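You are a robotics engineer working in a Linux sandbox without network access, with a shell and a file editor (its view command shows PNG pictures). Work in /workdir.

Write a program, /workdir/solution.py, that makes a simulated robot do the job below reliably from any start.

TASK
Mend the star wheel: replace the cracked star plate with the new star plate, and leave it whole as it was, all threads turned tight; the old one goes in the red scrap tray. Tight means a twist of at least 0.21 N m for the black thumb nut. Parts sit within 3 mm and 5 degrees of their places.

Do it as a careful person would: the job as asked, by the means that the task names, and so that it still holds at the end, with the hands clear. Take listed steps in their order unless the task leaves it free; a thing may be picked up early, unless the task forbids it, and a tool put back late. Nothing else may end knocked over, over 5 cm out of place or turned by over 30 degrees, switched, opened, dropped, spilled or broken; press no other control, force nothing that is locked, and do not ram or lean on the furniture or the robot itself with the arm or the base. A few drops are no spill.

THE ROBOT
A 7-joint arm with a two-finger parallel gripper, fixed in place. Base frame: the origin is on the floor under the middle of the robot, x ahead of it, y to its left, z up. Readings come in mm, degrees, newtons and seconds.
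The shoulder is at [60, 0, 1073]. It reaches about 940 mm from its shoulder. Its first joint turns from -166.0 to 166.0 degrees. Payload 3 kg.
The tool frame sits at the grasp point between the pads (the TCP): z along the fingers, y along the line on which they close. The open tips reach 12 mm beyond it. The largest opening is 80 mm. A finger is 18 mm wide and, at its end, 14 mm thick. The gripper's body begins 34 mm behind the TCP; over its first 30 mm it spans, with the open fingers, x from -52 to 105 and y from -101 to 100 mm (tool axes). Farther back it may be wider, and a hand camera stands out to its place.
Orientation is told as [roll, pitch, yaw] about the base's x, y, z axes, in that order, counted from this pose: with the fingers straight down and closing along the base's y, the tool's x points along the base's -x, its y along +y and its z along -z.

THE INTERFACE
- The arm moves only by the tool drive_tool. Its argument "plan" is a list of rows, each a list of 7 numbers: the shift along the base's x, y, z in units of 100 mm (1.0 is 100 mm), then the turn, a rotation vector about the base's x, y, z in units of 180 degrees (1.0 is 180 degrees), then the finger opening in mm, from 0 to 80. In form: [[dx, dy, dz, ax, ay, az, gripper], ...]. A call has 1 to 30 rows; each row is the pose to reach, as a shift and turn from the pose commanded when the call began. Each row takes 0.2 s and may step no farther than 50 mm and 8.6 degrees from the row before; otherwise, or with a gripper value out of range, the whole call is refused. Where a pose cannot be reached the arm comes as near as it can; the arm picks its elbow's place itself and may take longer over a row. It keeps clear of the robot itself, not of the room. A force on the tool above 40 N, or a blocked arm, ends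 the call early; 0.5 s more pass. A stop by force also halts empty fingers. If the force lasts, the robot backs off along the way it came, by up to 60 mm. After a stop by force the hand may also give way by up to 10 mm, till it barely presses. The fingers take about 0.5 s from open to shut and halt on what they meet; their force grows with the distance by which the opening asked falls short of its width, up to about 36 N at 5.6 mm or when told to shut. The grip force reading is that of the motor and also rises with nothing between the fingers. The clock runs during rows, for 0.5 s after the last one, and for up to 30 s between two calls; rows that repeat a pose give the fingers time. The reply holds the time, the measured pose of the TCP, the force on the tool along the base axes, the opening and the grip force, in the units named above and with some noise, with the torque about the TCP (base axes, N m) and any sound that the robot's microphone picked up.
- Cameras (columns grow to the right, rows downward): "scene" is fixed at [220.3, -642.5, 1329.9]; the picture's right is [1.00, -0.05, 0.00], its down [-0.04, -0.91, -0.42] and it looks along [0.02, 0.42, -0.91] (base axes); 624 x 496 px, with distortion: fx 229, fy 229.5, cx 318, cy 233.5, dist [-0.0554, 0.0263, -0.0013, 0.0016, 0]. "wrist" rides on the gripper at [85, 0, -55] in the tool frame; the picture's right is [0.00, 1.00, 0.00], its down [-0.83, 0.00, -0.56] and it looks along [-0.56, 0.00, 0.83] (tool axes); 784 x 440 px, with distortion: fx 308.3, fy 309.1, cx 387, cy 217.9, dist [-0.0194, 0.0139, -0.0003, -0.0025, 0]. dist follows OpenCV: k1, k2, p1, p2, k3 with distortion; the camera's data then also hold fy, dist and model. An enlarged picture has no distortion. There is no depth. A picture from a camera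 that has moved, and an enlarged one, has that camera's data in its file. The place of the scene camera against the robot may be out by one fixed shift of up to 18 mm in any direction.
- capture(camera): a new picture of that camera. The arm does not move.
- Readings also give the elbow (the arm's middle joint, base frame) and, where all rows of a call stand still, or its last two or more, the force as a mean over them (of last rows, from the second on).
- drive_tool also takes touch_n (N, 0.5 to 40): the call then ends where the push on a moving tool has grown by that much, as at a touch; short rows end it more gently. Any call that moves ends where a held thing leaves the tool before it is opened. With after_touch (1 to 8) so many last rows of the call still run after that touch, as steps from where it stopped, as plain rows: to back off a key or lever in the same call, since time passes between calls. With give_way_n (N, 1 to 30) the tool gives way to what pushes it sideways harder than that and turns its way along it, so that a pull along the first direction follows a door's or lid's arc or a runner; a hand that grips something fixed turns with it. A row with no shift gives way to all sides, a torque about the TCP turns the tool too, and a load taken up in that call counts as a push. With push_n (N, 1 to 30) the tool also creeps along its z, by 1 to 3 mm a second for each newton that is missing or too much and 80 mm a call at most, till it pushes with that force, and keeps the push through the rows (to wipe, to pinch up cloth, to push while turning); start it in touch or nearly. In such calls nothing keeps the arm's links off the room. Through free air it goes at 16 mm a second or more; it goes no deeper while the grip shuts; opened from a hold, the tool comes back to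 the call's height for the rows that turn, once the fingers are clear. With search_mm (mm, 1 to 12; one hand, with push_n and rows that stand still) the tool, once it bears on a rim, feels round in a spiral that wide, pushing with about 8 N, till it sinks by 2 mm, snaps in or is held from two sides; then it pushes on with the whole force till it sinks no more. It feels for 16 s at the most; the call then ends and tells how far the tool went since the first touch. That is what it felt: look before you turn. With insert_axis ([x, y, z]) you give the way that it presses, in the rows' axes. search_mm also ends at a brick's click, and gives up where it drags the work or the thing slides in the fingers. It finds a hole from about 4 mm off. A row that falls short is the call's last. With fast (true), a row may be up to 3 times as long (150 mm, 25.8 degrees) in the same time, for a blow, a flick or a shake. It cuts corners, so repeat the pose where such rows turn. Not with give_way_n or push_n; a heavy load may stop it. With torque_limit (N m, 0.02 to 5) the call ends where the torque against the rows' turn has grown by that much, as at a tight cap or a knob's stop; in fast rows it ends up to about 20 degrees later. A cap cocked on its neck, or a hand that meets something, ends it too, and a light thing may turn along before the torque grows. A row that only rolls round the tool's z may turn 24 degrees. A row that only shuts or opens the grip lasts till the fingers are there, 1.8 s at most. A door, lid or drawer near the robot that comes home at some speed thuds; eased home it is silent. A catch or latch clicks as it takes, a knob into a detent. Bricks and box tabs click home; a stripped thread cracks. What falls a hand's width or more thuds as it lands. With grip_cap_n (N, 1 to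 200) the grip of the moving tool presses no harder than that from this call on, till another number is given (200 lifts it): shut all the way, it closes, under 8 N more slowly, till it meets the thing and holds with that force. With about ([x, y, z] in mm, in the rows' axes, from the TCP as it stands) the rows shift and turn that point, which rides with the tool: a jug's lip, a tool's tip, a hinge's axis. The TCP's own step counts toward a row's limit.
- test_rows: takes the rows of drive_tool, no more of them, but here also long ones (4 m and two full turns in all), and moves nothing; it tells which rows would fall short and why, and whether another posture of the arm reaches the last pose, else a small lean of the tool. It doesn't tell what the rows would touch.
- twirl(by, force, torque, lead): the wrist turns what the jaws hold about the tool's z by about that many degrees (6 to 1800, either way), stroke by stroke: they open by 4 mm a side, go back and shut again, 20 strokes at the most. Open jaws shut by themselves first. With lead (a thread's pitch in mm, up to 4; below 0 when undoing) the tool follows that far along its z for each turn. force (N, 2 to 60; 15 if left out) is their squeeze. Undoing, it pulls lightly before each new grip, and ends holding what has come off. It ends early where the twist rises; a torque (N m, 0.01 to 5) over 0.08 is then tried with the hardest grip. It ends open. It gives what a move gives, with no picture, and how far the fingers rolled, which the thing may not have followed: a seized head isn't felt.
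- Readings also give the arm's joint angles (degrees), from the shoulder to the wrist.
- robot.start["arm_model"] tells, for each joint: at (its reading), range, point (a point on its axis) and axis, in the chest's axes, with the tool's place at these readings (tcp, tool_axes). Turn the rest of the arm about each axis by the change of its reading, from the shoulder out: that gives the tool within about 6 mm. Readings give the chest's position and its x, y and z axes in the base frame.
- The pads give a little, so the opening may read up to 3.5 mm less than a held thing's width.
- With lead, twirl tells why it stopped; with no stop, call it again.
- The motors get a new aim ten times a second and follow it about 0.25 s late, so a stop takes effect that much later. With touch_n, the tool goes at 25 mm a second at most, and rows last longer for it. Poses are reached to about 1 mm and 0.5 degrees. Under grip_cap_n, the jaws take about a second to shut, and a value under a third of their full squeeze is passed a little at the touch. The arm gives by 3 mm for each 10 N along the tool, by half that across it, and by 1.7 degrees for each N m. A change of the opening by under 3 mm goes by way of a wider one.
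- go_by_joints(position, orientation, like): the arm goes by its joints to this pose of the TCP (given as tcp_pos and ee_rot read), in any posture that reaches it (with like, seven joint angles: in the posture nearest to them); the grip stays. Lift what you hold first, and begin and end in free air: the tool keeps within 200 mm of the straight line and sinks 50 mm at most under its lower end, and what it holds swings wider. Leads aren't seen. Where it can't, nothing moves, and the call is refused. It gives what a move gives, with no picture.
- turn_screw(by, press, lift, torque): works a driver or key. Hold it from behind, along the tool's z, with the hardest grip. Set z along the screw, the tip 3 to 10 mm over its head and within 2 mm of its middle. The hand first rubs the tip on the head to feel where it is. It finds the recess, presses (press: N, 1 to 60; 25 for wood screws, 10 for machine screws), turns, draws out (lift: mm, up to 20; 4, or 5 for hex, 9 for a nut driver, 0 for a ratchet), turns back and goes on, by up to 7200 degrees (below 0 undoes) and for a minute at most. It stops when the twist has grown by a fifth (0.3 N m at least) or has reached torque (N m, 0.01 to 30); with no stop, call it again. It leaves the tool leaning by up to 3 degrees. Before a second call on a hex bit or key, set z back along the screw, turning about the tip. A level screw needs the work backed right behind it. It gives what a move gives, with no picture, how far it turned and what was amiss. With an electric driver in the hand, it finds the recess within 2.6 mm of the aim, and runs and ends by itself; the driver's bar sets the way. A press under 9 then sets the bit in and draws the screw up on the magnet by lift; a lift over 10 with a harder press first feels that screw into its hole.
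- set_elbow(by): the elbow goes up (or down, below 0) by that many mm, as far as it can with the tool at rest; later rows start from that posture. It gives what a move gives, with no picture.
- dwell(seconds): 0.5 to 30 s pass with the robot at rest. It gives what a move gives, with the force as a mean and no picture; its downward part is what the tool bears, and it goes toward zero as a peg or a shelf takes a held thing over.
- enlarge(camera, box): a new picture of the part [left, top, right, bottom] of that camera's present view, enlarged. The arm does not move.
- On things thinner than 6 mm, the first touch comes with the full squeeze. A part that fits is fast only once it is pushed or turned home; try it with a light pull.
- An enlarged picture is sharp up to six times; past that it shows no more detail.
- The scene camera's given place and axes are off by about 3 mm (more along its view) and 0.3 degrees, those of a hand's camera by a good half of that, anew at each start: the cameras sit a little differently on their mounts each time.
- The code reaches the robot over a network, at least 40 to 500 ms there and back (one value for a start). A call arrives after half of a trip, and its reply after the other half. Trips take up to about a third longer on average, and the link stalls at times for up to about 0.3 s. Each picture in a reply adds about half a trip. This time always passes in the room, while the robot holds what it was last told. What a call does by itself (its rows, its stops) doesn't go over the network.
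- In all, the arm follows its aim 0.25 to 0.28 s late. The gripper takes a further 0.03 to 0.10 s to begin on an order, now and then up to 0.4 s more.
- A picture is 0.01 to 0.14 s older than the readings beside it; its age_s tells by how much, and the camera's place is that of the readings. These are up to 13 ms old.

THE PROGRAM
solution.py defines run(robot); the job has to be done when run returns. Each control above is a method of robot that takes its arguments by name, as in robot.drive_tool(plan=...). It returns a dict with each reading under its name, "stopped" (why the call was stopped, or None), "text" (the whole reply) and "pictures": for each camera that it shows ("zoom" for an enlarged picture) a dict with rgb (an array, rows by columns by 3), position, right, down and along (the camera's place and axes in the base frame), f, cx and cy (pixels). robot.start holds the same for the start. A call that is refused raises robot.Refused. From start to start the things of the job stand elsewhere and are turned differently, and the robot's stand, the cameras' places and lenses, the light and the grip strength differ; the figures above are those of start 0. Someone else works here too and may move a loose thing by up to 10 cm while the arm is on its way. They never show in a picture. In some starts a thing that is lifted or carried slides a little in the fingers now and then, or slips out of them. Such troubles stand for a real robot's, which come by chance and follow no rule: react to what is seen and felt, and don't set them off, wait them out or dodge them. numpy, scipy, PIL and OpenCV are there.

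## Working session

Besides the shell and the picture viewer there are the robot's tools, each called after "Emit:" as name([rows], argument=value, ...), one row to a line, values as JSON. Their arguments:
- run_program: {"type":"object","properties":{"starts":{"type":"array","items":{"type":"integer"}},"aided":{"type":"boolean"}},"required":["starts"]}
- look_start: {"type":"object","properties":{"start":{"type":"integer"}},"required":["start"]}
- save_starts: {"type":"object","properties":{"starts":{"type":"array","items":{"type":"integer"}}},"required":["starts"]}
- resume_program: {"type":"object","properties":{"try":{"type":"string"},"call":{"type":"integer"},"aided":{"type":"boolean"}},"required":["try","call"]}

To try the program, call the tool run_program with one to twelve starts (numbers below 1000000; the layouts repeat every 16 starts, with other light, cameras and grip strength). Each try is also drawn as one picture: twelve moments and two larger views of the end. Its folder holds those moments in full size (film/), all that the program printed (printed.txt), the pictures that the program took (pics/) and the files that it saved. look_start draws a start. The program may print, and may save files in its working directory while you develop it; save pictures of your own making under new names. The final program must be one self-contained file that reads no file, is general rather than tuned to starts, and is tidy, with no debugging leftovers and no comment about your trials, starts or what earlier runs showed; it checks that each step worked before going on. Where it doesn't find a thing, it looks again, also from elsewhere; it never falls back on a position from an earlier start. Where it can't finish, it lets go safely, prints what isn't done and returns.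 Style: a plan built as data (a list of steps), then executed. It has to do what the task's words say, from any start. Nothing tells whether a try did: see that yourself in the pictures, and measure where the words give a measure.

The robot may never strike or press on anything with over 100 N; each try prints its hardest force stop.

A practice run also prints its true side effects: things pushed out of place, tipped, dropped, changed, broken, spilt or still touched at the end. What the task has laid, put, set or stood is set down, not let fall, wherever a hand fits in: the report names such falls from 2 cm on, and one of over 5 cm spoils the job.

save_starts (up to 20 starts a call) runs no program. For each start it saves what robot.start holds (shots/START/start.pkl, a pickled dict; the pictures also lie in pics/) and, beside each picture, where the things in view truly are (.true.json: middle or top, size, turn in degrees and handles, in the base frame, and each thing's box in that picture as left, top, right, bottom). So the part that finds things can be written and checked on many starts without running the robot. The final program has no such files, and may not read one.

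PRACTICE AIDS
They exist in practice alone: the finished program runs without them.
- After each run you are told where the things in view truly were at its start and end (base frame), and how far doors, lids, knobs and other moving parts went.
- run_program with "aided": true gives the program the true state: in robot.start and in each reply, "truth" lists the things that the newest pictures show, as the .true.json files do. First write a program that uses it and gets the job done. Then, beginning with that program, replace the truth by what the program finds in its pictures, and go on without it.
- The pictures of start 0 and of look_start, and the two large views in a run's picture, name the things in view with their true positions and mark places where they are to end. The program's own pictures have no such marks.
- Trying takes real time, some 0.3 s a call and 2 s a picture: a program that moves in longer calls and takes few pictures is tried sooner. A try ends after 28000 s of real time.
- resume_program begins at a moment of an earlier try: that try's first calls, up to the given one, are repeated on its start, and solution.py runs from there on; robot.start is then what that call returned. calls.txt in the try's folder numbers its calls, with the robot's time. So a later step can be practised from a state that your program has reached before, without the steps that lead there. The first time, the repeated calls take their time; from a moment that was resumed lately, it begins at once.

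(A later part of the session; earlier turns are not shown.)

Emit:
run_program(starts=[13], aided=true)

```text
start 13: the program ran to its end; ended at 24 s after 21 calls; force stops 0; side effects: none; picture: runs/003_start13/film.png
truly, at the start (base frame, mm): new star plate middle [240.0, 622.0, 763.0], turned -33.0 degrees; spacer middle [447.0, 447.0, 806.0], turned -45.0 degrees; white star plate middle [421.0, 421.0, 831.0], turned -45.0 degrees; black thumb nut middle [447.0, 447.0, 844.0], turned -45.0 degrees; black thumb nut middle [385.0, 430.0, 844.0], turned -45.0 degrees; black thumb nut middle [430.0, 385.0, 844.0], turned -45.0 degrees; cracked star plate middle [421.0, 421.0, 781.0], turned -45.0 degrees; red scrap tray top [608.0, 226.0, 744.0], turned -45.0 degrees; scrap tray middle [608.0, 226.0, 754.0], turned -45.0 degrees
truly, at the end (base frame, mm): new star plate middle [240.0, 622.0, 763.0], turned -33.0 degrees; spacer middle [447.0, 447.0, 806.0], turned -45.0 degrees; spacer middle [385.0, 430.0, 806.0], turned -45.0 degrees; spacer middle [430.0, 385.0, 806.0], turned -45.0 degrees; white star plate middle [421.0, 421.0, 831.0], turned -45.0 degrees; black thumb nut middle [447.0, 447.0, 844.0], turned -45.0 degrees; black thumb nut middle [385.0, 430.0, 844.0], turned -45.0 degrees; black thumb nut middle [430.0, 385.0, 844.0], turned -45.0 degrees; cracked star plate middle [421.0, 421.0, 781.0], turned -45.0 degrees; red scrap tray top [608.0, 226.0, 744.0], turned -45.0 degrees; leaflet middle [551.0, 773.0, 873.0], turned -24.0 degrees
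0.2, -35.3, 45.0]
wrist_force: [0.2, -0.5, 0.1]
wrist_torque: [0.02, 0.0, -0.01]
gripper_width: 80.0
finger_force: 0.0
joint angles: [140.9, -57.5, -112.0, 153.1, -140.0, 44.9, 96.0]
elbow: [328.9, -119.7, 1217.3]
chest position: [-0.1, -0.1, 1073.0]
chest axes: [[1.0, 0.0, 0.0], [0.0, 1.0, 0.0], [0.0, 0.0, 1.0]]
taken
t: 12.9
tcp_pos: [329.7, 329.9, 999.5]
ee_rot: [-0.1, -35.0, 44.8]
wrist_force: [0.1, 0.8, -0.8]
wrist_torque: [-0.02, 0.03, 0.02]
gripper_width: 80.0
finger_force: 0.0
joint angles: [106.9, -46.2, -64.9, 159.9, -90.9, 35.7, 68.8]
elbow: [189.8, -171.7, 1316.3]
chest position: [-0.1, -0.1, 1073.0]
chest axes: [[1.0, 0.0, 0.0], [0.0, 1.0, 0.0], [0.0, 0.0, 1.0]]
taken
t: 16.7
tcp_pos: [240.0, 622.5, 899.5]
ee_rot: [-0.1, -0.2, 45.1]
wrist_force: [0.1, -0.6, 0.0]
wrist_torque: [0.01, -0.03, -0.02]
gripper_width: 80.0
finger_force: 0.0
joint angles: [60.5, 29.5, 14.6, 104.7, -10.1, 46.9, 35.2]
elbow: [152.5, 206.9, 1310.2]
chest position: [-0.0, 0.0, 1073.0]
chest axes: [[1.0, 0.0, 0.0], [0.0, 1.0, 0.0], [0.0, 0.0, 1.0]]
taken
t: 18.1
tcp_pos: [239.6, 622.9, 829.8]
ee_rot: [0.2, 0.1, 45.2]
wrist_force: [0.6, 0.2, 0.1]
wrist_torque: [-0.06, -0.01, 0.03]
gripper_width: 80.0
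finger_force: 0.1
joint angles: [65.8, 36.3, 8.6, 104.5, -7.6, 39.8, 33.5]
elbow: [152.6, 237.9, 1279.2]
chest position: [-0.1, -0.1, 1073.0]
chest axes: [[1.0, 0.0, 0.0], [0.0, 1.0, 0.0], [0.0, 0.0, 1.0]]
taken
t: 19.9
tcp_pos: [169.9, 550.2, 800.6]
ee_rot: [0.0, -0.2, 45.1]
wrist_force: [-0.4, 0.2, -0.7]
wrist_torque: [-0.02, -0.03, -0.03]
gripper_width: 80.0
finger_force: 0.0
joint angles: [81.0, 28.6, -2.1, 124.3, 1.9, 27.0, 32.3]
elbow: [99.4, 220.2, 1311.7]
chest position: [-0.1, -0.1, 1073.0]
chest axes: [[1.0, 0.0, 0.0], [0.0, 1.0, 0.0], [0.0, 0.0, 1.0]]
taken
t: 21.8
tcp_pos: [170.8, 549.8, 999.7]
ee_rot: [-0.1, -0.2, 45.1]
wrist_force: [0.6, 0.2, 0.1]
wrist_torque: [0.0, 0.03, 0.01]
gripper_width: 80.0
finger_force: 0.1
joint angles: [79.8, 6.7, -1.1, 121.2, -0.1, 52.0, 33.6]
elbow: [84.5, 118.8, 1377.2]
chest position: [-0.1, -0.1, 1073.0]
chest axes: [[1.0, 0.0, 0.0], [0.0, 1.0, 0.0], [0.0, 0.0, 1.0]]
t: 23.3
tcp_pos: [400.3, 559.6, 1000.0]
ee_rot: [-0.1, -14.7, 45.1]
wrist_force: [0.4, 0.0, -0.6]
wrist_torque: [0.02, -0.05, 0.0]
gripper_width: 80.0
finger_force: 0.0
joint angles: [65.9, 16.2, -7.0, 112.4, -3.0, 37.2, 16.5]
elbow: [135.0, 147.2, 1353.2]
chest position: [-0.0, -0.1, 1073.0]
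chest axes: [[1.0, -0.0002, 0.0], [0.0002, 1.0, 0.0], [0.0, 0.0, 1.0]]
taken
```

```bash
cd /workdir; ls runs/003_start13 runs/003_start13/*/; cat runs/003_start13/calls.txt; head -60 runs/003_start13/printed.txt | cut -c1-1500
cat > tmp/mont.py <<'E'
import sys, cv2, numpy as np
out=sys.argv[1]; cols=int(sys.argv[2]); sc=float(sys.argv[3]); fs=sys.argv[4:]
ims=[cv2.imread(f) for f in fs]
h=max(i.shape[0] for i in ims); w=max(i.shape[1] for i in ims)
T=[]
for i,f in zip(ims,fs):
    c=np.zeros((h,w,3),np.uint8); c[:i.shape[0],:i.shape[1]]=i
    c=cv2.resize(c,None,fx=sc,fy=sc,interpolation=cv2.INTER_AREA if sc<1 else cv2.INTER_CUBIC)
    cv2.putText(c,f.split('/')[-1][:-4],(5,18),0,0.55,(0,255,255),1); T.append(c)
while len(T)%cols: T.append(np.zeros_like(T[0]))
cv2.imwrite(out,np.vstack([np.hstack(T[i:i+cols]) for i in range(0,len(T),cols)]))
E
python3 tmp/mont.py tmp/m.png 2 1 $(ls runs/003_start13/pics/*wrist.png | head -12)
```

```text
runs/003_start13:
calls.txt
film
film.png
pics
printed.txt
solution.py

runs/003_start13/film/:
00_0s.png
01_0s.png
02_6s.png
03_6s.png
04_13s.png
05_13s.png
06_18s.png
07_18s.png
08_23s.png
09_23s.png
10_24s.png
11_24s.png

runs/003_start13/pics/:
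000_scene.json
000_scene.png
000_wrist.json
000_wrist.png
002_wrist.json
002_wrist.png
003_zoom.json
003_zoom.png
005_wrist.json
005_wrist.png
008_wrist.json
008_wrist.png
010_wrist.json
010_wrist.png
013_wrist.json
013_wrist.png
014_zoom.json
014_zoom.png
016_wrist.json
016_wrist.png
019_wrist.json
019_wrist.png
021_wrist.json
021_wrist.png
025_wrist.json
025_wrist.png
1 1.9 s go_by_joints
2 2.1 s capture
3 2.5 s enlarge
4 4.1 s go_by_joints
5 4.3 s capture
6 5.9 s go_by_joints
7 6.1 s capture
8 10.4 s go_by_joints
9 10.6 s capture
10 12.9 s go_by_joints
11 13.2 s capture
12 13.4 s enlarge
13 16.7 s go_by_joints
14 16.9 s capture
15 18.1 s go_by_joints
16 18.3 s capture
17 19.9 s go_by_joints
18 20.1 s capture
19 21.8 s go_by_joints
20 23.3 s go_by_joints
21 23.6 s capture
[{'name': 'new star plate', 'centre': [240.0, 622.0, 763.0], 'size': [166.0, 172.0, 10.0], 'yaw': -33.0, 'tilt': 0, 'foot_top_z': [758.0, 768.0]}, {'name': 'spacer', 'centre': [447.0, 447.0, 806.0], 'size': [18.0, 18.0, 40.0], 'yaw': -45.0, 'tilt': 0, 'foot_top_z': [786.0, 826.0]}, {'name': 'white star plate', 'centre': [421.0, 421.0, 831.0], 'size': [168.0, 172.0, 10.0], 'yaw': -45.0, 'tilt': 0, 'foot_top_z': [826.0, 836.0]}, {'name': 'black thumb nut', 'centre': [447.0, 447.0, 844.0], 'size': [28.0, 28.0, 16.0], 'yaw': -45.0, 'tilt': 0, 'foot_top_z': [836.0, 852.0]}, {'name': 'black thumb nut', 'centre': [385.0, 430.0, 844.0], 'size': [28.0, 28.0, 16.0], 'yaw': -45.0, 'tilt': 0, 'foot_top_z': [836.0, 852.0]}, {'name': 'black thumb nut', 'centre': [430.0, 385.0, 844.0], 'size': [28.0, 28.0, 16.0], 'yaw': -45.0, 'tilt': 0, 'foot_top_z': [836.0, 852.0]}, {'name': 'cracked star plate', 'centre': [421.0, 421.0, 781.0], 'size': [166.0, 172.0, 10.0], 'yaw': -45.0, 'tilt': 0, 'foot_top_z': [776.0, 786.0]},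 {'name': 'red scrap tray', 'top': [608.0, 226.0, 744.0], 'size': [214.0, 214.0], 'yaw': -45.0}, {'name': 'scrap tray', 'centre': [608.0, 226.0, 754.0], 'size': [220.0, 220.0, 28.0], 'yaw': -45.0, 'tilt': 0, 'foot_top_z': [740.0, 768.0]}]
t: 1.9
tcp_pos: [379.6, 380.2, 999.3]
ee_rot: [0.0, 0.3, 45.2]
wrist_force: [0.0, -0.1, -0.4]
wrist_torque: [0.03, -0.02, -0.03]
gripper_width: 80.0
finger_force: 0.1
joint angles: [47.4, -3.3, 2.5, 133.8, 0.2, 49.8, 4.6]
elbow: [103.3, 50.6, 1389.7]
chest position: [-0.1, -0.1, 1073.0]
chest axes: [[1.0, 0.0, 0.0], [0.0, 1.0, 0.0], [0.0, 0.0, 1.0]]
taken
dict_keys(['stopped', 'text', 'taken', 'truth', 'pictures'])
[{'name': 'new star plate', 'centre': [240.0, 622.0, 763.0], 'size': [166.0, 172.0, 10.0], 'yaw': -33.0, 'tilt': 0, 'foot_top_z': [758.0, 768.0]}, {'name': 'spacer', 'centre': [447.0, 447.0, 806.0], 'size': [18.0, 18.0, 40.0], 'yaw': -45.0, 'tilt': 0, 'foot_top_z': [786.0, 826.0]}, {'name': 'white star plate', 'centre': [421.0, 421.0, 831.0], 'size': [168.0, 172.0, 10.0], 'yaw': -45.0, 'tilt': 0, 'foot_top_z': [826.0, 836.0]}, {'name': 'black thumb nut', 'centre': [447.0, 447.0, 844.0], 'size': [28.0, 28.0, 16.0], 'yaw': -45.0, 'tilt': 0, 'foot_top_z': [836.0, 852.0]}, {'name': 'black thumb nut', 'centre': [385.0, 430.0, 844.0], 'size': [28.0, 28.0, 16.0], 'yaw': -45.0, 'tilt': 0, 'foot_top_z': [836.0, 852.0]}, {'name': 'black thumb nut', 'centre': [430.0, 385.0, 844.0], 'size': [28.0, 28.0, 16.0], 'yaw': -45.0, 'tilt': 0, 'foot_top_z': [836.0, 852.0]}, {'name': 'cracked star plate', 'centre': [421.0, 421.0, 781.0], 'size': [166.0, 172.0, 10.0], 'yaw': -45.0, 'tilt': 0, 'foot_top_z': [776.0, 786.0]}, {'name': 'red scrap tray', 'top': [608.0, 226.0, 744.0], 'size': [214.0, 214.0], 'yaw': -45.0}, {'name': 'scrap tray', 'centre':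 [608.0, 226.0, 754.0], 'size': [220.0, 220.0, 28.0], 'yaw': -45.0, 'tilt': 0, 'foot_top_z': [740.0, 768.0]}]
t: 4.1
tcp_pos: [430.2, 430.1, 919.3]
ee_rot: [0.0, 0.4, 45.0]
wrist_force: [-0.4, -1.0, 0.6]
wrist_torque: [0.0, -0.01, -0.02]
gripper_width: 80.0
finger_force: 0.1
joint angles: [52.4, 15.1, -3.2, 122.8, 1.3, 42.5, 3.3]
elbow: [160.9, 126.6, 1355.7]
chest position: [-0.0, 0.0, 1073.0]
chest axes: [[1.0, 0.0, 0.0], [0.0, 1.0, 0.0], [0.0, 0.0, 1.0]]
taken
t: 5.9
tcp_pos: [359.8, 360.3, 899.6]
ee_rot: [0.1, -0.1, 45.0]
wrist_force: [0.5, 0.1, -0.2]
wrist_torque: [0.0, 0.02, -0.03]
gripper_width: 80.0
finger_force: 0.0
joint angles: [52.7, 3.6, -2.5, 143.4, 0.4, 32.9, 5.0]
elbow: [123.7, 79.7, 1381.8]
chest position: [-0.1, -0.1, 1073.0]
chest axes: [[1.0, 0.0, 0.0], [0.0, 1.0, 0.0], [0.0, 0.0, 1.0]]
taken
t: 10.4
tcp_pos: [329.7, 330.1, 799.9]
ee_rot: [-0.2, -35.3, 45.0]
wrist_force: [0.2, -0.5, 0.1]
wrist_torque: [0.02, 0.0, -0.01]
gripper_width: 80.0
finger_force: 0.0
joint angles: [140.9, -57.5, -112.0, 153.1, -140.0, 44.9, 96.0]
elbow: [328.9, -119.7, 1217.3]
chest position: [-0.1, -0.1, 1073.0]
chest axes: [[1.0, 0.0, 0.0], [0.0, 1.0, 0.0], [0.0, 0.0, 1.0]]
taken
t: 12.9
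tcp_pos: [329.7, 329.9, 999.5]
ee_rot: [-0.1, -35.0, 44.8]
wrist_force: [0.1, 0.8, -0.8]
wrist_torque: [-0.02, 0.03, 0.02]
gripper_width: 80.0
finger_force: 0.0
joint angles: [106.9, -46.2, -64.9, 159.9, -90.9, 35.7, 68.8]
elbow: [189.8, -171.7, 1316.3]
```

View /workdir/tmp/m.png

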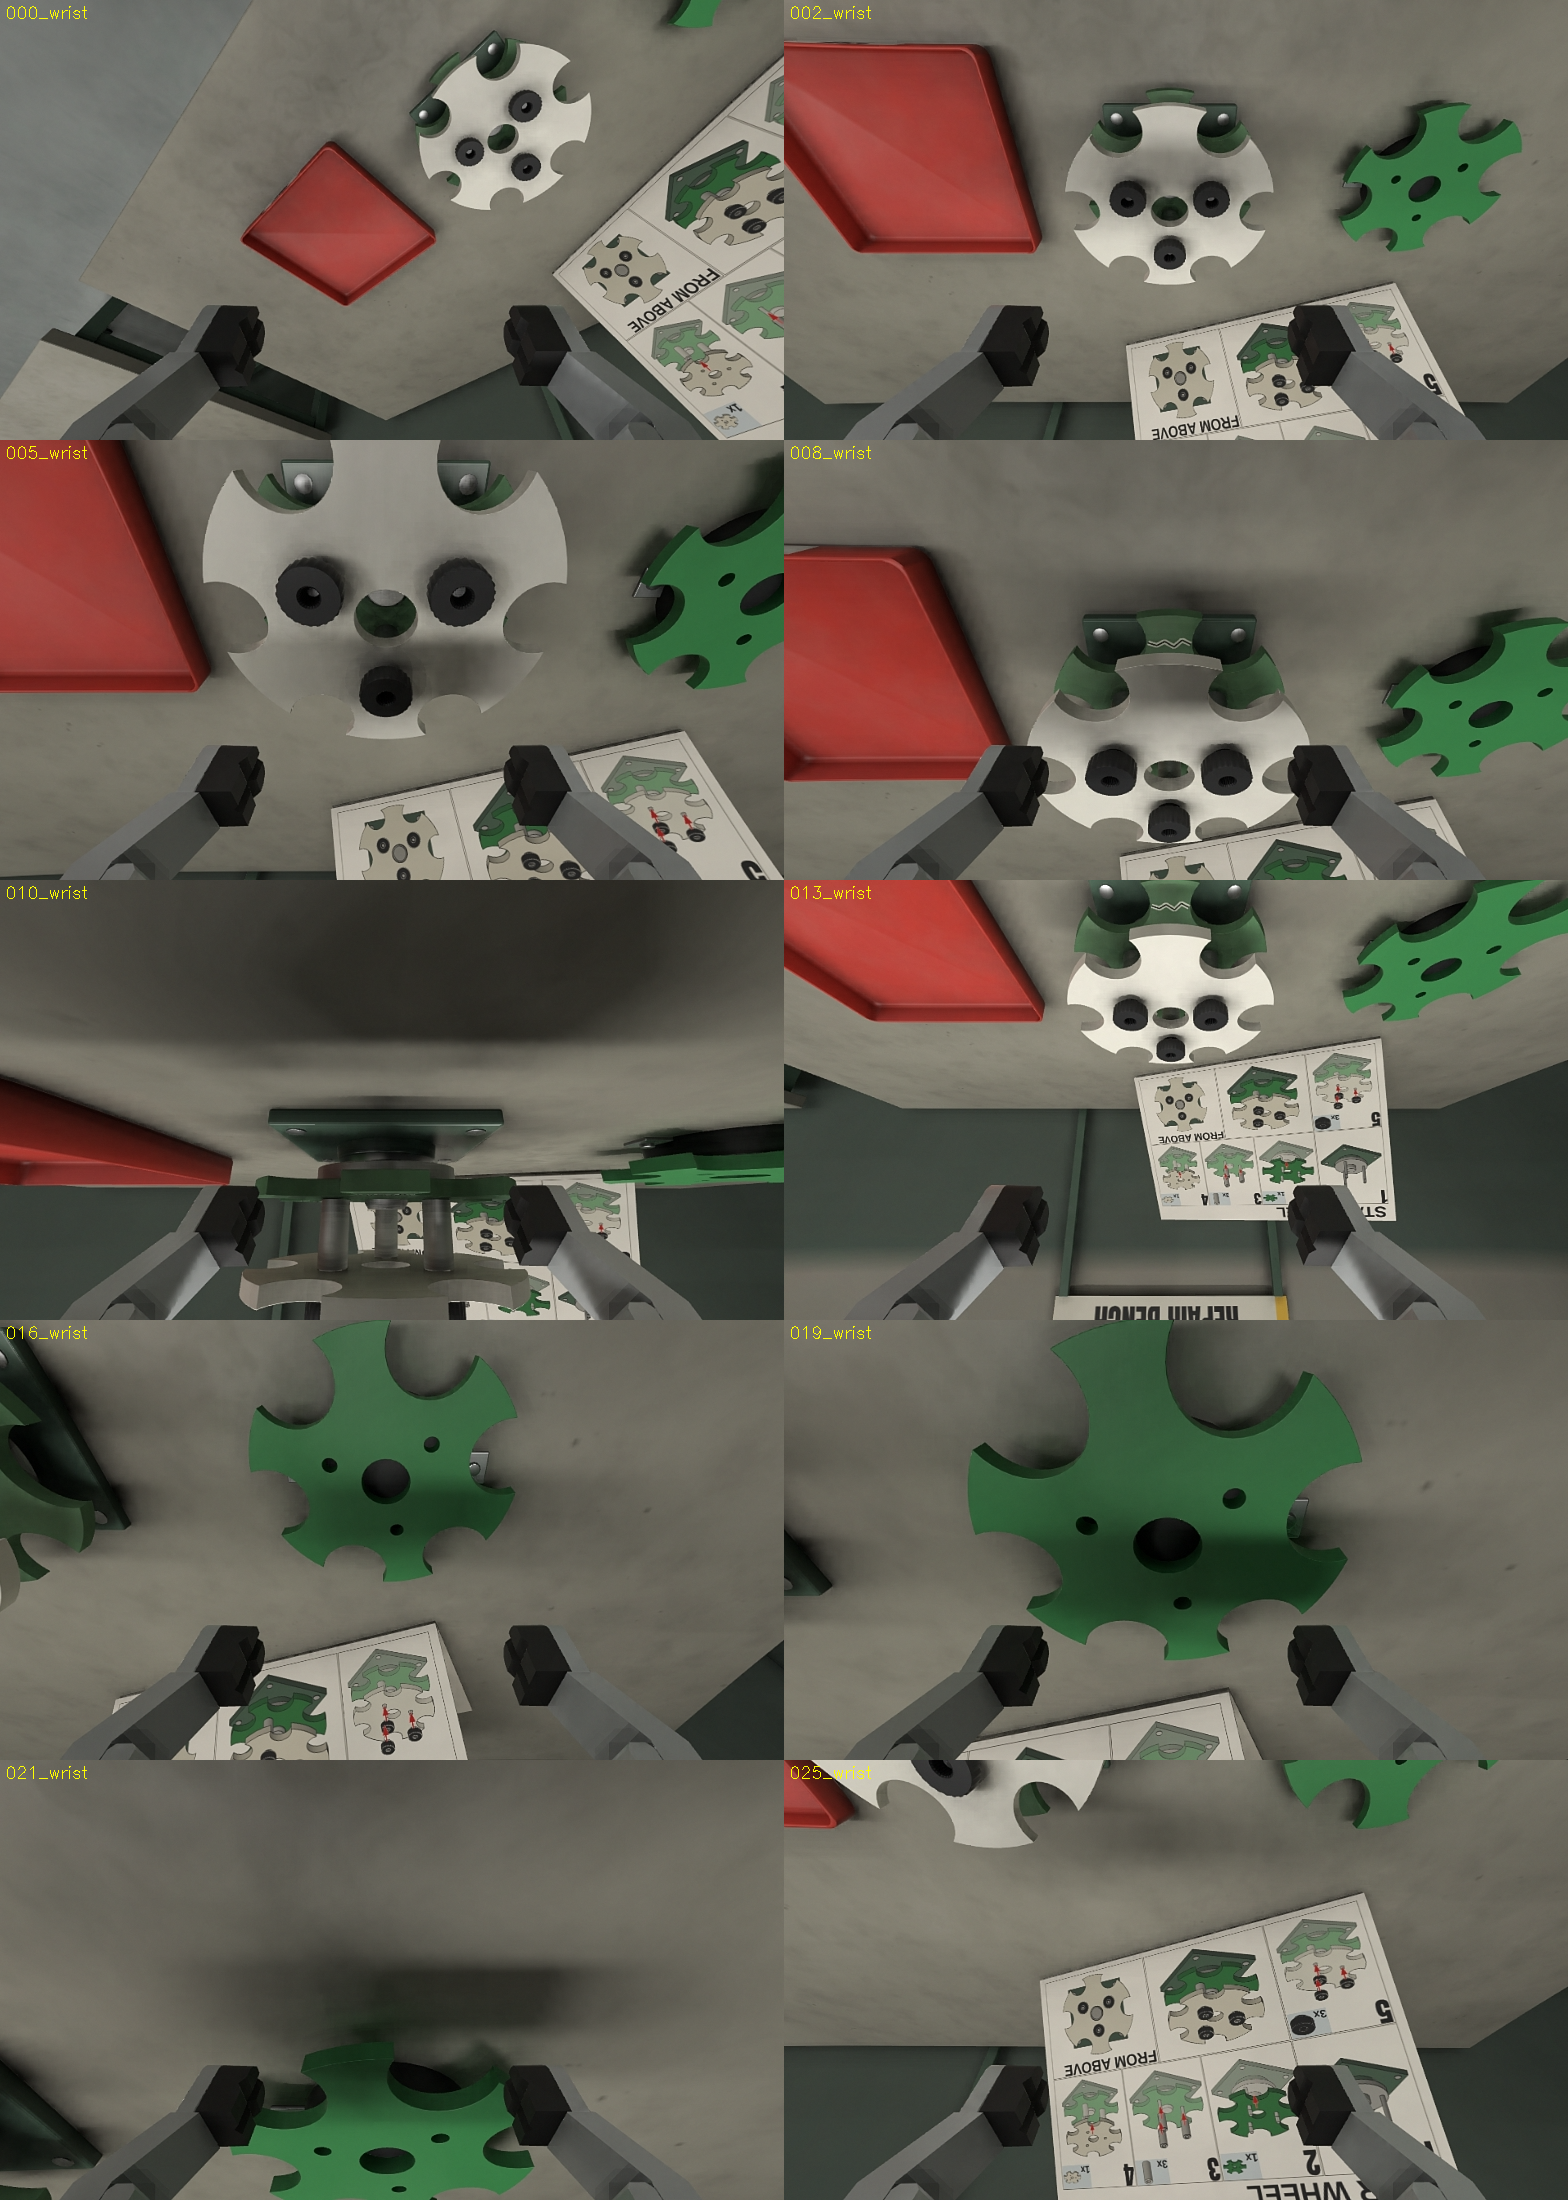

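```bash
cd /workdir; python3 -c "
import cv2
a=cv2.imread('runs/003_start13/pics/014_zoom.png'); print(a.shape)
b=cv2.imread('runs/003_start13/pics/025_wrist.png')[130:440,240:700]
b=cv2.resize(cv2.rotate(b,cv2.ROTATE_180),None,fx=3,fy=3,interpolation=cv2.INTER_CUBIC); cv2.imwrite('tmp/a.png',b)
b=cv2.imread('runs/003_start13/pics/010_wrist.png')[200:440,220:560]
b=cv2.resize(cv2.rotate(b,cv2.ROTATE_180),None,fx=3,fy=3,interpolation=cv2.INTER_CUBIC); cv2.imwrite('tmp/b.png',b)
"; cat runs/003_start13/pics/003_zoom.json
```

```text
(443, 784, 3)
{"position": [319.7, 321.7, 1055.3], "right": [-0.7058, 0.7084, -0.0], "down": [0.5876, 0.5856, 0.5584], "along": [0.3956, 0.3941, -0.8296], "f": 591.6, "cx": 385.0, "cy": 227.1, "age_s": 0.048}
```

View /workdir/tmp/a.png

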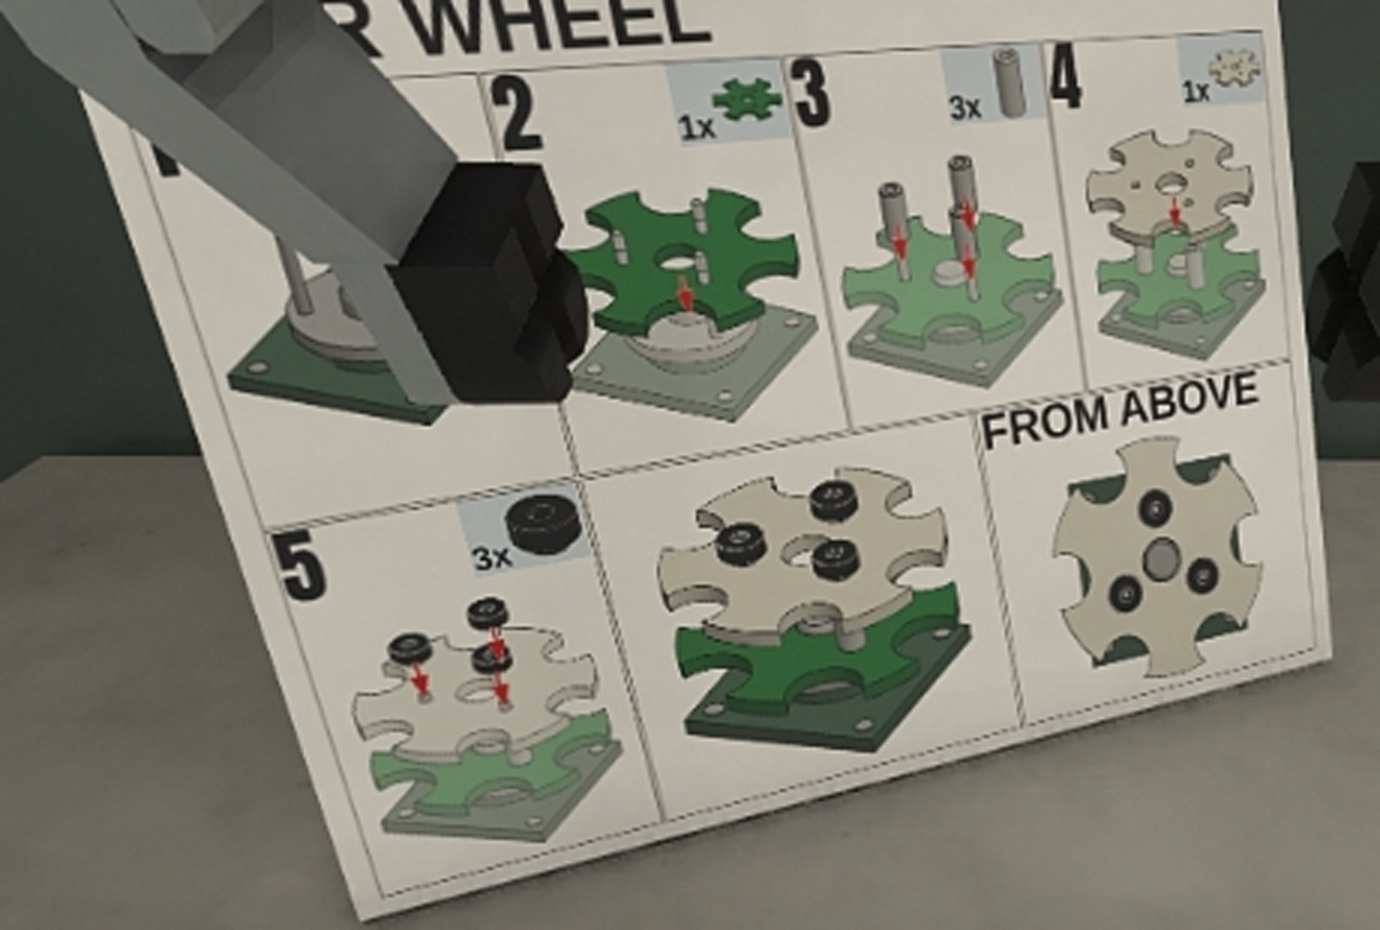

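View /workdir/tmp/b.png

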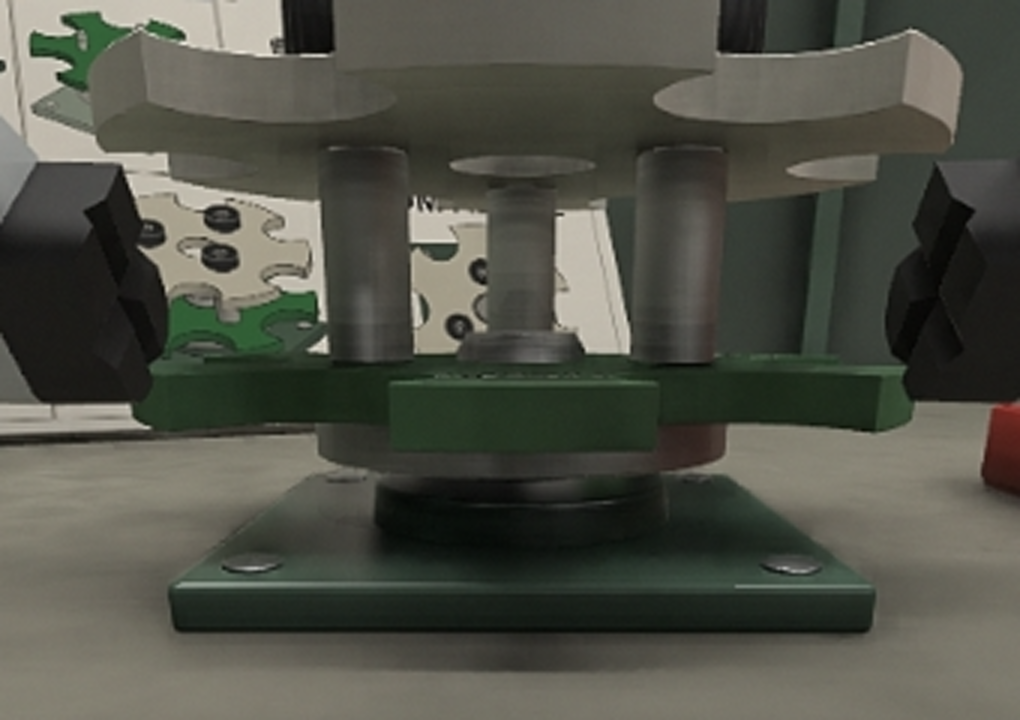

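View /workdir/runs/003_start13/pics/003_zoom.png

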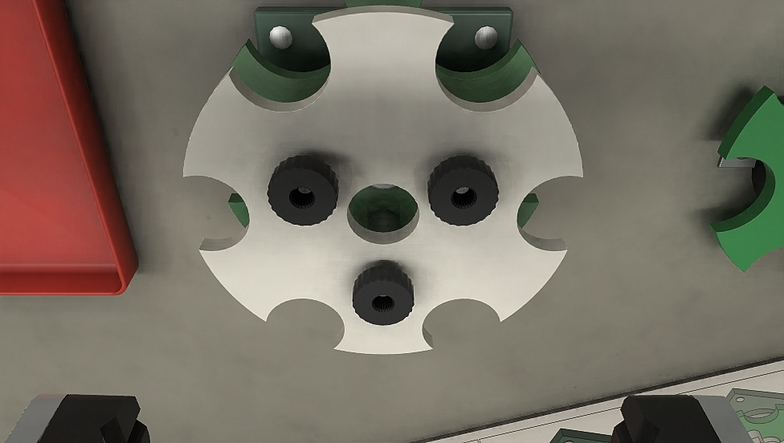

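```bash
cd /workdir; cat > tmp/vl.py <<'E'
import json, numpy as np, cv2
def load(path):
    path=path.replace('.png','')
    c=json.load(open(path+'.json')); c['rgb']=cv2.imread(path+'.png')[:,:,::-1].copy()
    for k in ('position','right','down','along'): c[k]=np.array(c[k],float)
    return c
def project(c,P):
    d=np.asarray(P,float)-c['position']
    z=d@c['along']; x=d@c['right']/z; y=d@c['down']/z
    if c.get('dist') is not None:
        k1,k2,p1,p2,k3=c['dist']; r2=x*x+y*y; g=1+r2*(k1+r2*(k2+r2*k3))
        x,y=x*g+2*p1*x*y+p2*(r2+2*x*x), y*g+p1*(r2+2*y*y)+2*p2*x*y
    return np.stack([c['f']*x+c['cx'],c.get('fy',c['f'])*y+c['cy']],-1)
def rect(c,ctr,z,half,res,yaw=0):
    g=np.arange(-half,half+1e-6,res); U,V=np.meshgrid(g,-g)
    a=np.radians(yaw); 
    P=np.stack([ctr[0]+U*np.cos(a)-V*np.sin(a),ctr[1]+U*np.sin(a)+V*np.cos(a),np.full_like(U,z)],-1)
    uv=project(c,P).astype(np.float32)
    return cv2.remap(c['rgb'],uv[...,0],uv[...,1],cv2.INTER_CUBIC)
def grid(im,half,res,step=10):
    im=im.copy(); o=im.copy()
    for k in np.arange(-(half//step)*step,half+1,step):
        p=int(round((k+half)/res)); col=(255,255,0) if k%50==0 else (0,160,255)
        cv2.line(o,(p,0),(p,im.shape[0]),col,1); cv2.line(o,(0,p),(im.shape[1],p),col,1)
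    return cv2.addWeighted(im,0.7,o,0.3,0)
E
cat > tmp/r1.py <<'E'
import sys; sys.path.insert(0,'tmp')
from vl import *
a=grid(rect(load('runs/003_start13/pics/003_zoom'),(421,421),836,100,0.22,-45),100,0.22)
b=grid(rect(load('runs/003_start13/pics/019_wrist'),(240,622),768,100,0.22,-33),100,0.22)
b=np.clip(b*1.6,0,255).astype(np.uint8)
cv2.imwrite('tmp/a.png',np.hstack([a,b])[:,:,::-1])
E
python3 tmp/r1.py
```

```text
(no output)
```

View /workdir/tmp/a.png

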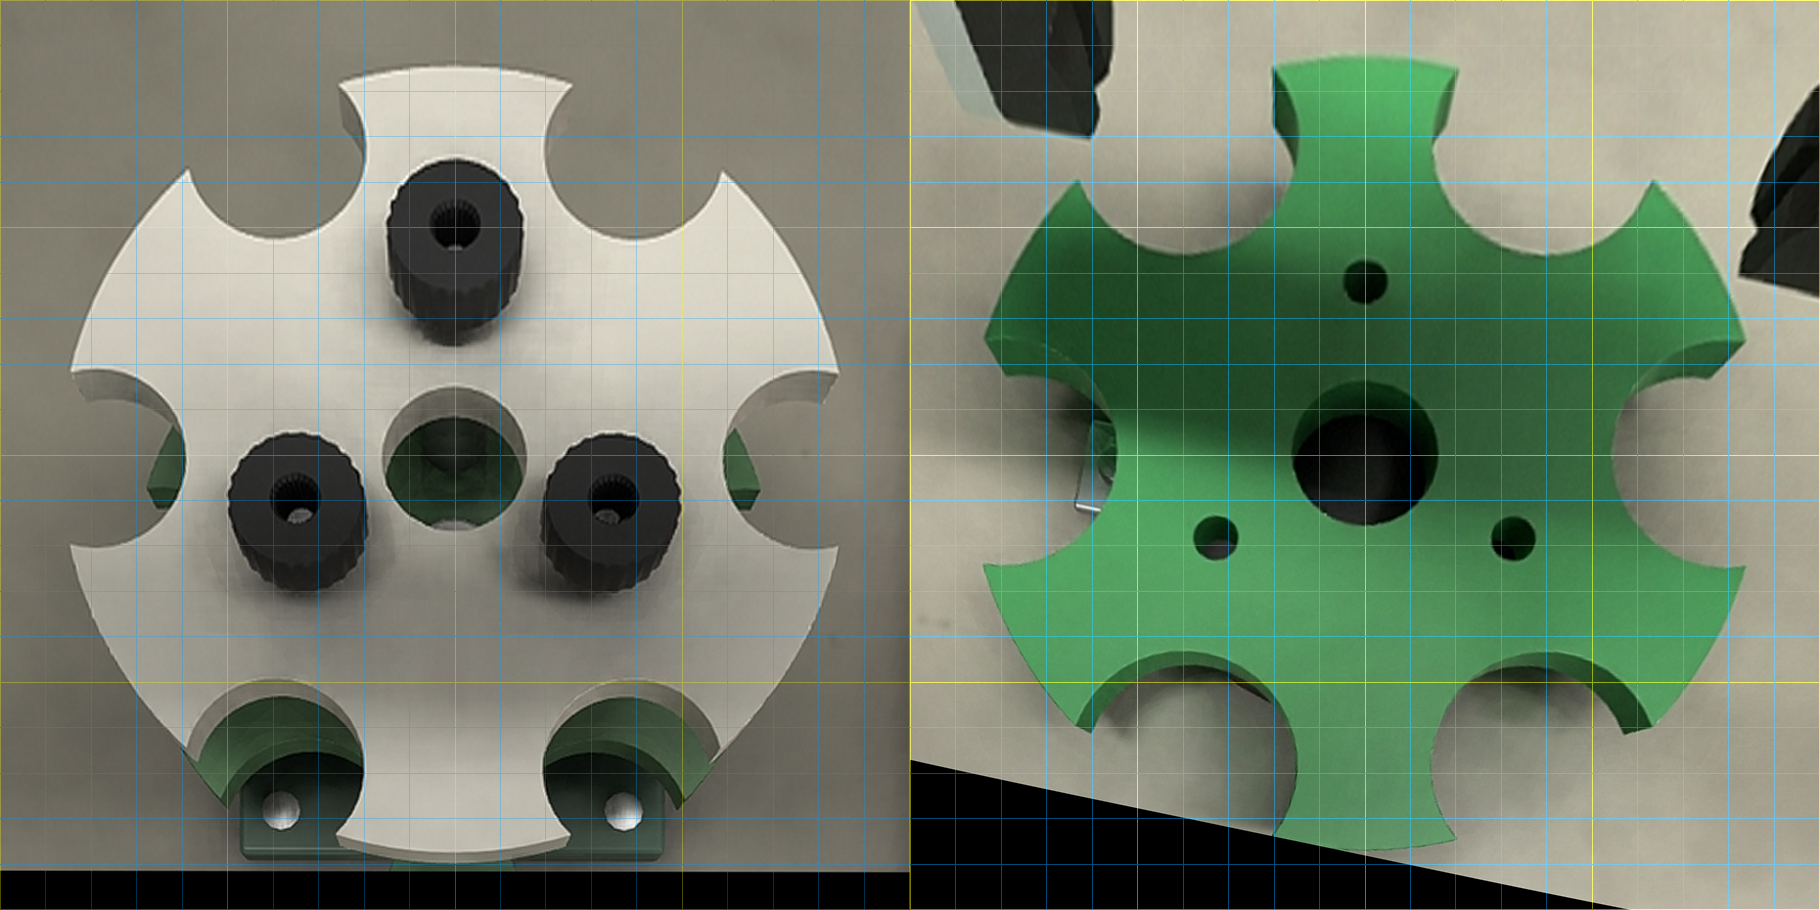

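```bash
cd /workdir; cat > tmp/r2.py <<'E'
import sys,pickle; sys.path.insert(0,'tmp')
from vl import *
o=[]
for s,c,y in ((1,(562,562),-45),(0,(491,-562),-135),(14,(795,50),-90)):
    d=pickle.load(open(f'shots/{s}/start.pkl','rb'))
    o.append(grid(rect(d['pictures']['scene'],c,740,600,2,y),600,2,50))
cv2.imwrite('tmp/a.png',np.hstack(o)[:,:,::-1])
E
python3 tmp/r2.py
cat > tmp/base.py <<'E'
import numpy as np, cv2, time
from scipy.spatial.transform import Rotation as Rot
DOWN=np.diag([-1.,1,-1])
def ori(yaw,pitch=0): return Rot.from_euler('z',yaw,degrees=True)*Rot.from_euler('y',pitch,degrees=True)
class Arm:
    def __init__(s,robot):
        s.r=robot; s.take(robot.start); s.cp=s.p.copy(); s.cR=s.R; s.g=s.w
    def take(s,r):
        s.last=r
        if 'tcp_pos' in r:
            s.p=np.array(r['tcp_pos']); s.R=Rot.from_euler('xyz',r['ee_rot'],degrees=True); s.w=r['gripper_width']
        return r
    def show(s,tag=''):
        r=s.last
        std=('t:','tcp_pos','ee_rot','wrist_','gripper_w','finger_f','joint a','elbow','chest')
        ex=[l for l in r['text'].split('\n') if not l.startswith(std)]
        print(tag,'t',r['t'],r['tcp_pos'],r['ee_rot'],'F',r['wrist_force'],'T',r['wrist_torque'],'w',r['gripper_width'],r['finger_force'],'stop',r['stopped'],ex)
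    def sync(s): s.cp=s.p.copy(); s.cR=s.R
    def move(s,p=None,R=None,g=None,step=30,hold=0,**kw):
        p=s.cp if p is None else np.array(p,float); R=s.cR if R is None else R
        if g is not None: s.g=g
        d=p-s.cp; rv=(R*s.cR.inv()).as_rotvec(degrees=True)
        n=int(max(1,np.ceil(np.linalg.norm(d)/step),np.ceil(np.linalg.norm(rv)/8)))
        if n+hold>30:
            s.move(s.cp+d/2,Rot.from_rotvec(rv/2,degrees=True)*s.cR,step=step,**kw)
            if s.last['stopped']: return s.last
            return s.move(p,R,step=step,hold=hold,**kw)
        rows=[[*(d*k/n/100),*(rv*k/n/180),float(min(80,s.g))] for k in range(1,n+1)]
        rows+=[rows[-1]]*hold
        r=s.take(s.r.drive_tool(plan=[[float(x) for x in w] for w in rows],**kw))
        s.cp=p; s.cR=R
        if r['stopped'] or 'push_n' in kw: s.sync()
        return r
    def servo(s,p,R,n=3,tol=0.15):
        p=np.array(p,float); s.move(p,R)
        for i in range(n):
            e=p-s.p; er=R*s.R.inv()
            if np.abs(e).max()<tol and er.magnitude()<0.002: break
            s.move(s.cp+e,er*s.cR)
    def pic(s): return s.r.capture(camera='wrist')
E
cat tmp/base.py > solution.py; cat >> solution.py <<'E'
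def run(robot):
    a=Arm(robot)
    R=ori(45)
    a.move([520,520,1000],R); a.show('over'); print([k for k in a.last], list(a.last['pictures']) if 'pictures' in a.last else None)
    p=np.array([572,526.5,900.])
    a.move(p,R); a.show('m')
    for i in range(4):
        a.move(a.cp+p-a.p,(R*a.R.inv())*a.cR); a.show('servo')
    for i in range(2):
        a.move(); a.show('still')
    a.pic()
    a.move(a.cp+[0,0,-49.5],g=44,step=15,touch_n=5); a.show('down')
    a.pic()
    a.move(g=0,grip_cap_n=15,hold=3); a.show('shut')
    a.move(g=40,grip_cap_n=200,hold=1); a.show('open')
    for i in range(3):
        a.take(robot.twirl(by=-720,force=30,torque=1.0,lead=-1.25)); a.show('twirl'); print(a.last['joint angles'])
        r=a.pic(); print([t for t in r['truth'] if 'nut' in t['name']])
        if a.w<31: break
E
```

```text
(no output)
```

View /workdir/tmp/a.png

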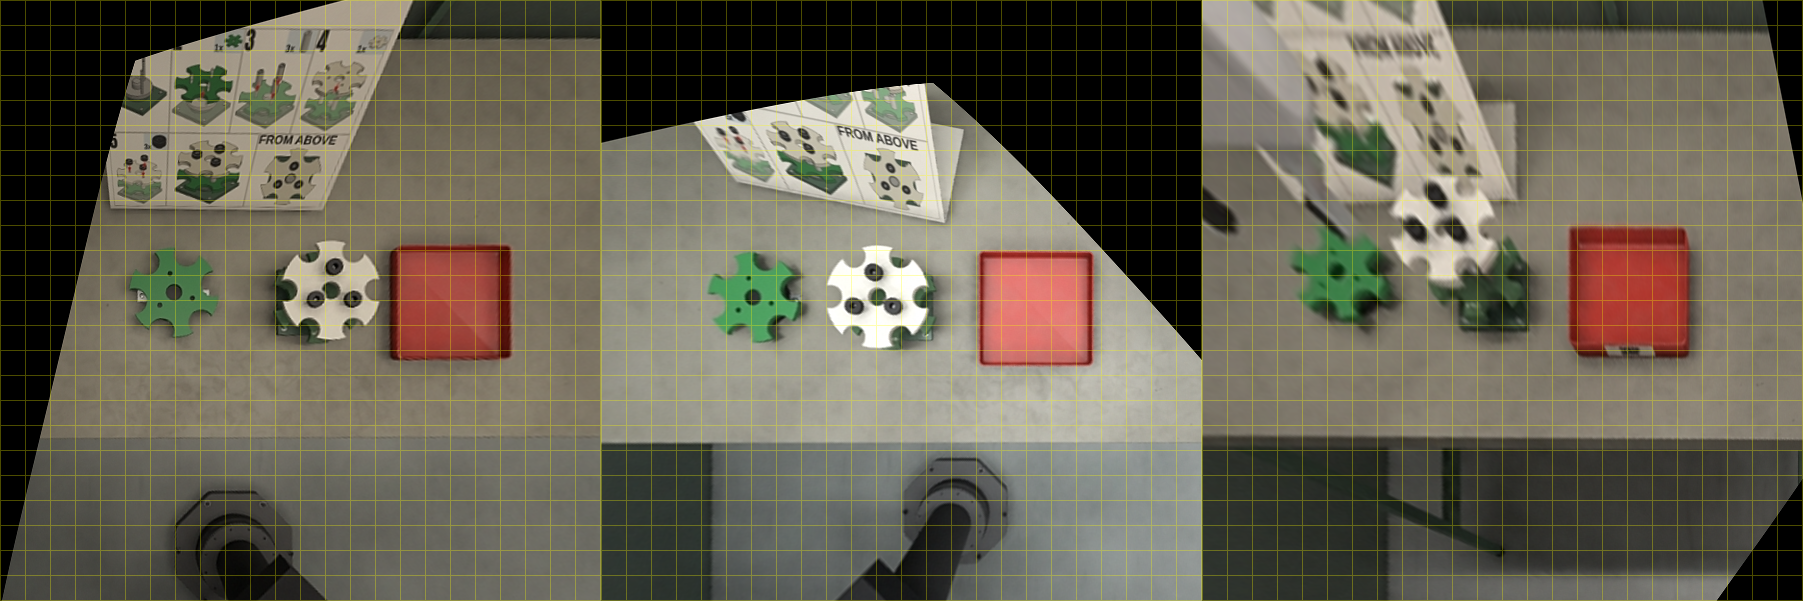

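Emit:
run_program(starts=[1], aided=true)

```text
start 1: the program ran to its end; ended at 189 s after 19 calls; force stops 0; side effects: star nut is still touched; picture: runs/004_start1/film.png
truly, at the start (base frame, mm): new star plate middle [382.0, 764.0, 763.0], turned -33.0 degrees; spacer middle [572.0, 527.0, 806.0], turned -45.0 degrees; white star plate middle [562.0, 562.0, 831.0], turned -45.0 degrees; black thumb nut middle [588.0, 588.0, 844.0], turned -45.0 degrees; black thumb nut middle [526.0, 572.0, 844.0], turned -45.0 degrees; black thumb nut middle [572.0, 527.0, 844.0], turned -45.0 degrees; cracked star plate middle [562.0, 562.0, 781.0], turned -45.0 degrees; red scrap tray top [749.0, 368.0, 744.0], turned -45.0 degrees
truly, at the end (base frame, mm): new star plate middle [382.0, 764.0, 763.0], turned -33.0 degrees; spacer middle [526.0, 572.0, 806.0], turned -45.0 degrees; white star plate middle [562.0, 562.0, 831.0], turned -45.0 degrees; black thumb nut middle [588.0, 588.0, 844.0], turned -45.0 degrees; black thumb nut middle [526.0, 572.0, 844.0], turned -45.0 degrees; black thumb nut middle [572.0, 527.0, 857.0], turned -50.0 degrees; cracked star plate middle [562.0, 562.0, 781.0], turned -45.0 degrees; red scrap tray top [749.0, 368.0, 744.0], turned -45.0 degrees; scrap tray middle [749.0, 368.0, 754.0], turned -45.0 degrees; leaflet middle [631.0, 890.0, 873.0], turned -46.0 degrees
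 [571.2, 526.1, 852.4] [-0.4, 0.1, 45.1] F [0.8, -2.0, 0.3] T [0.0, 0.01, 0.0] w 27.3 12.6 stop None ['mean force: [0.55, -1.22, 0.15]', "joints allow a turn about the tool's z of: [130.0, -230.0]"]
open t 19.1 [570.9, 526.5, 852.6] [-0.4, 0.1, 45.1] F [0.8, -0.6, 0.2] T [0.02, -0.01, 0.01] w 39.5 0.0 stop None ['mean force: [0.03, -0.23, 0.06]', "joints allow a turn about the tool's z of: [130.0, -230.0]"]
twirl t 70.9 [571.3, 527.8, 854.9] [1.0, -0.2, -135.2] F [-0.6, 0.1, -0.3] T [0.04, -0.01, 0.0] w 42.3 0.0 stop None ['mean force: [-0.03, -0.35, 0.08]', 'fingers rolled: -720.0', 'strokes: 5']
[19.2, 55.7, 38.4, 76.8, -37.4, 60.5, -160.7]
[{'name': 'black thumb nut', 'centre': [588.0, 588.0, 844.0], 'size': [28.0, 28.0, 16.0], 'yaw': -45.0, 'tilt': 0, 'foot_top_z': [836.0, 852.0]}, {'name': 'black thumb nut', 'centre': [526.0, 572.0, 844.0], 'size': [28.0, 28.0, 16.0], 'yaw': -45.0, 'tilt': 0, 'foot_top_z': [836.0, 852.0]}, {'name': 'black thumb nut', 'centre': [572.0, 527.0, 846.0], 'size': [28.0, 28.0, 16.0], 'yaw': -46.0, 'tilt': 0, 'foot_top_z': [838.0, 854.0]}]
twirl t 131.2 [571.9, 526.5, 858.6] [1.2, 0.3, -134.7] F [-0.1, -0.5, -0.1] T [0.01, -0.01, 0.0] w 42.2 0.0 stop None ['mean force: [0.01, 0.07, 0.14]', 'fingers rolled: -720.0', 'strokes: 5']
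[19.8, 54.4, 37.0, 77.7, -36.1, 59.4, -161.6]
[{'name': 'black thumb nut', 'centre': [588.0, 588.0, 844.0], 'size': [28.0, 28.0, 16.0], 'yaw': -45.0, 'tilt': 0, 'foot_top_z': [836.0, 852.0]}, {'name': 'black thumb nut', 'centre': [526.0, 572.0, 844.0], 'size': [28.0, 28.0, 16.0], 'yaw': -45.0, 'tilt': 0, 'foot_top_z': [836.0, 852.0]}, {'name': 'black thumb nut', 'centre': [572.0, 527.0, 849.0], 'size': [28.0, 28.0, 16.0], 'yaw': -48.0, 'tilt': 0, 'foot_top_z': [841.0, 857.0]}]
twirl t 188.9 [571.8, 527.0, 867.7] [0.8, 1.2, -134.7] F [-0.8, -0.4, 0.2] T [-0.01, 0.05, 0.0] w 27.4 24.8 stop it has come off its thread and is still held ['fingers rolled: -720.0', 'strokes: 5', 'stopped: it has come off its thread and is still held']
[19.2, 53.2, 37.3, 78.8, -35.6, 58.6, -161.7]
[{'name': 'black thumb nut', 'centre': [588.0, 588.0, 844.0], 'size': [28.0, 28.0, 16.0], 'yaw': -45.0, 'tilt': 0, 'foot_top_z': [836.0, 852.0]}, {'name': 'black thumb nut', 'centre': [526.0, 572.0, 844.0], 'size': [28.0, 28.0, 16.0], 'yaw': -45.0, 'tilt': 0, 'foot_top_z': [836.0, 852.0]}, {'name': 'black thumb nut', 'centre': [572.0, 527.0, 857.0], 'size': [28.0, 28.0, 16.0], 'yaw': -50.0, 'tilt': 2, 'foot_top_z': [848.0, 866.0]}]
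```

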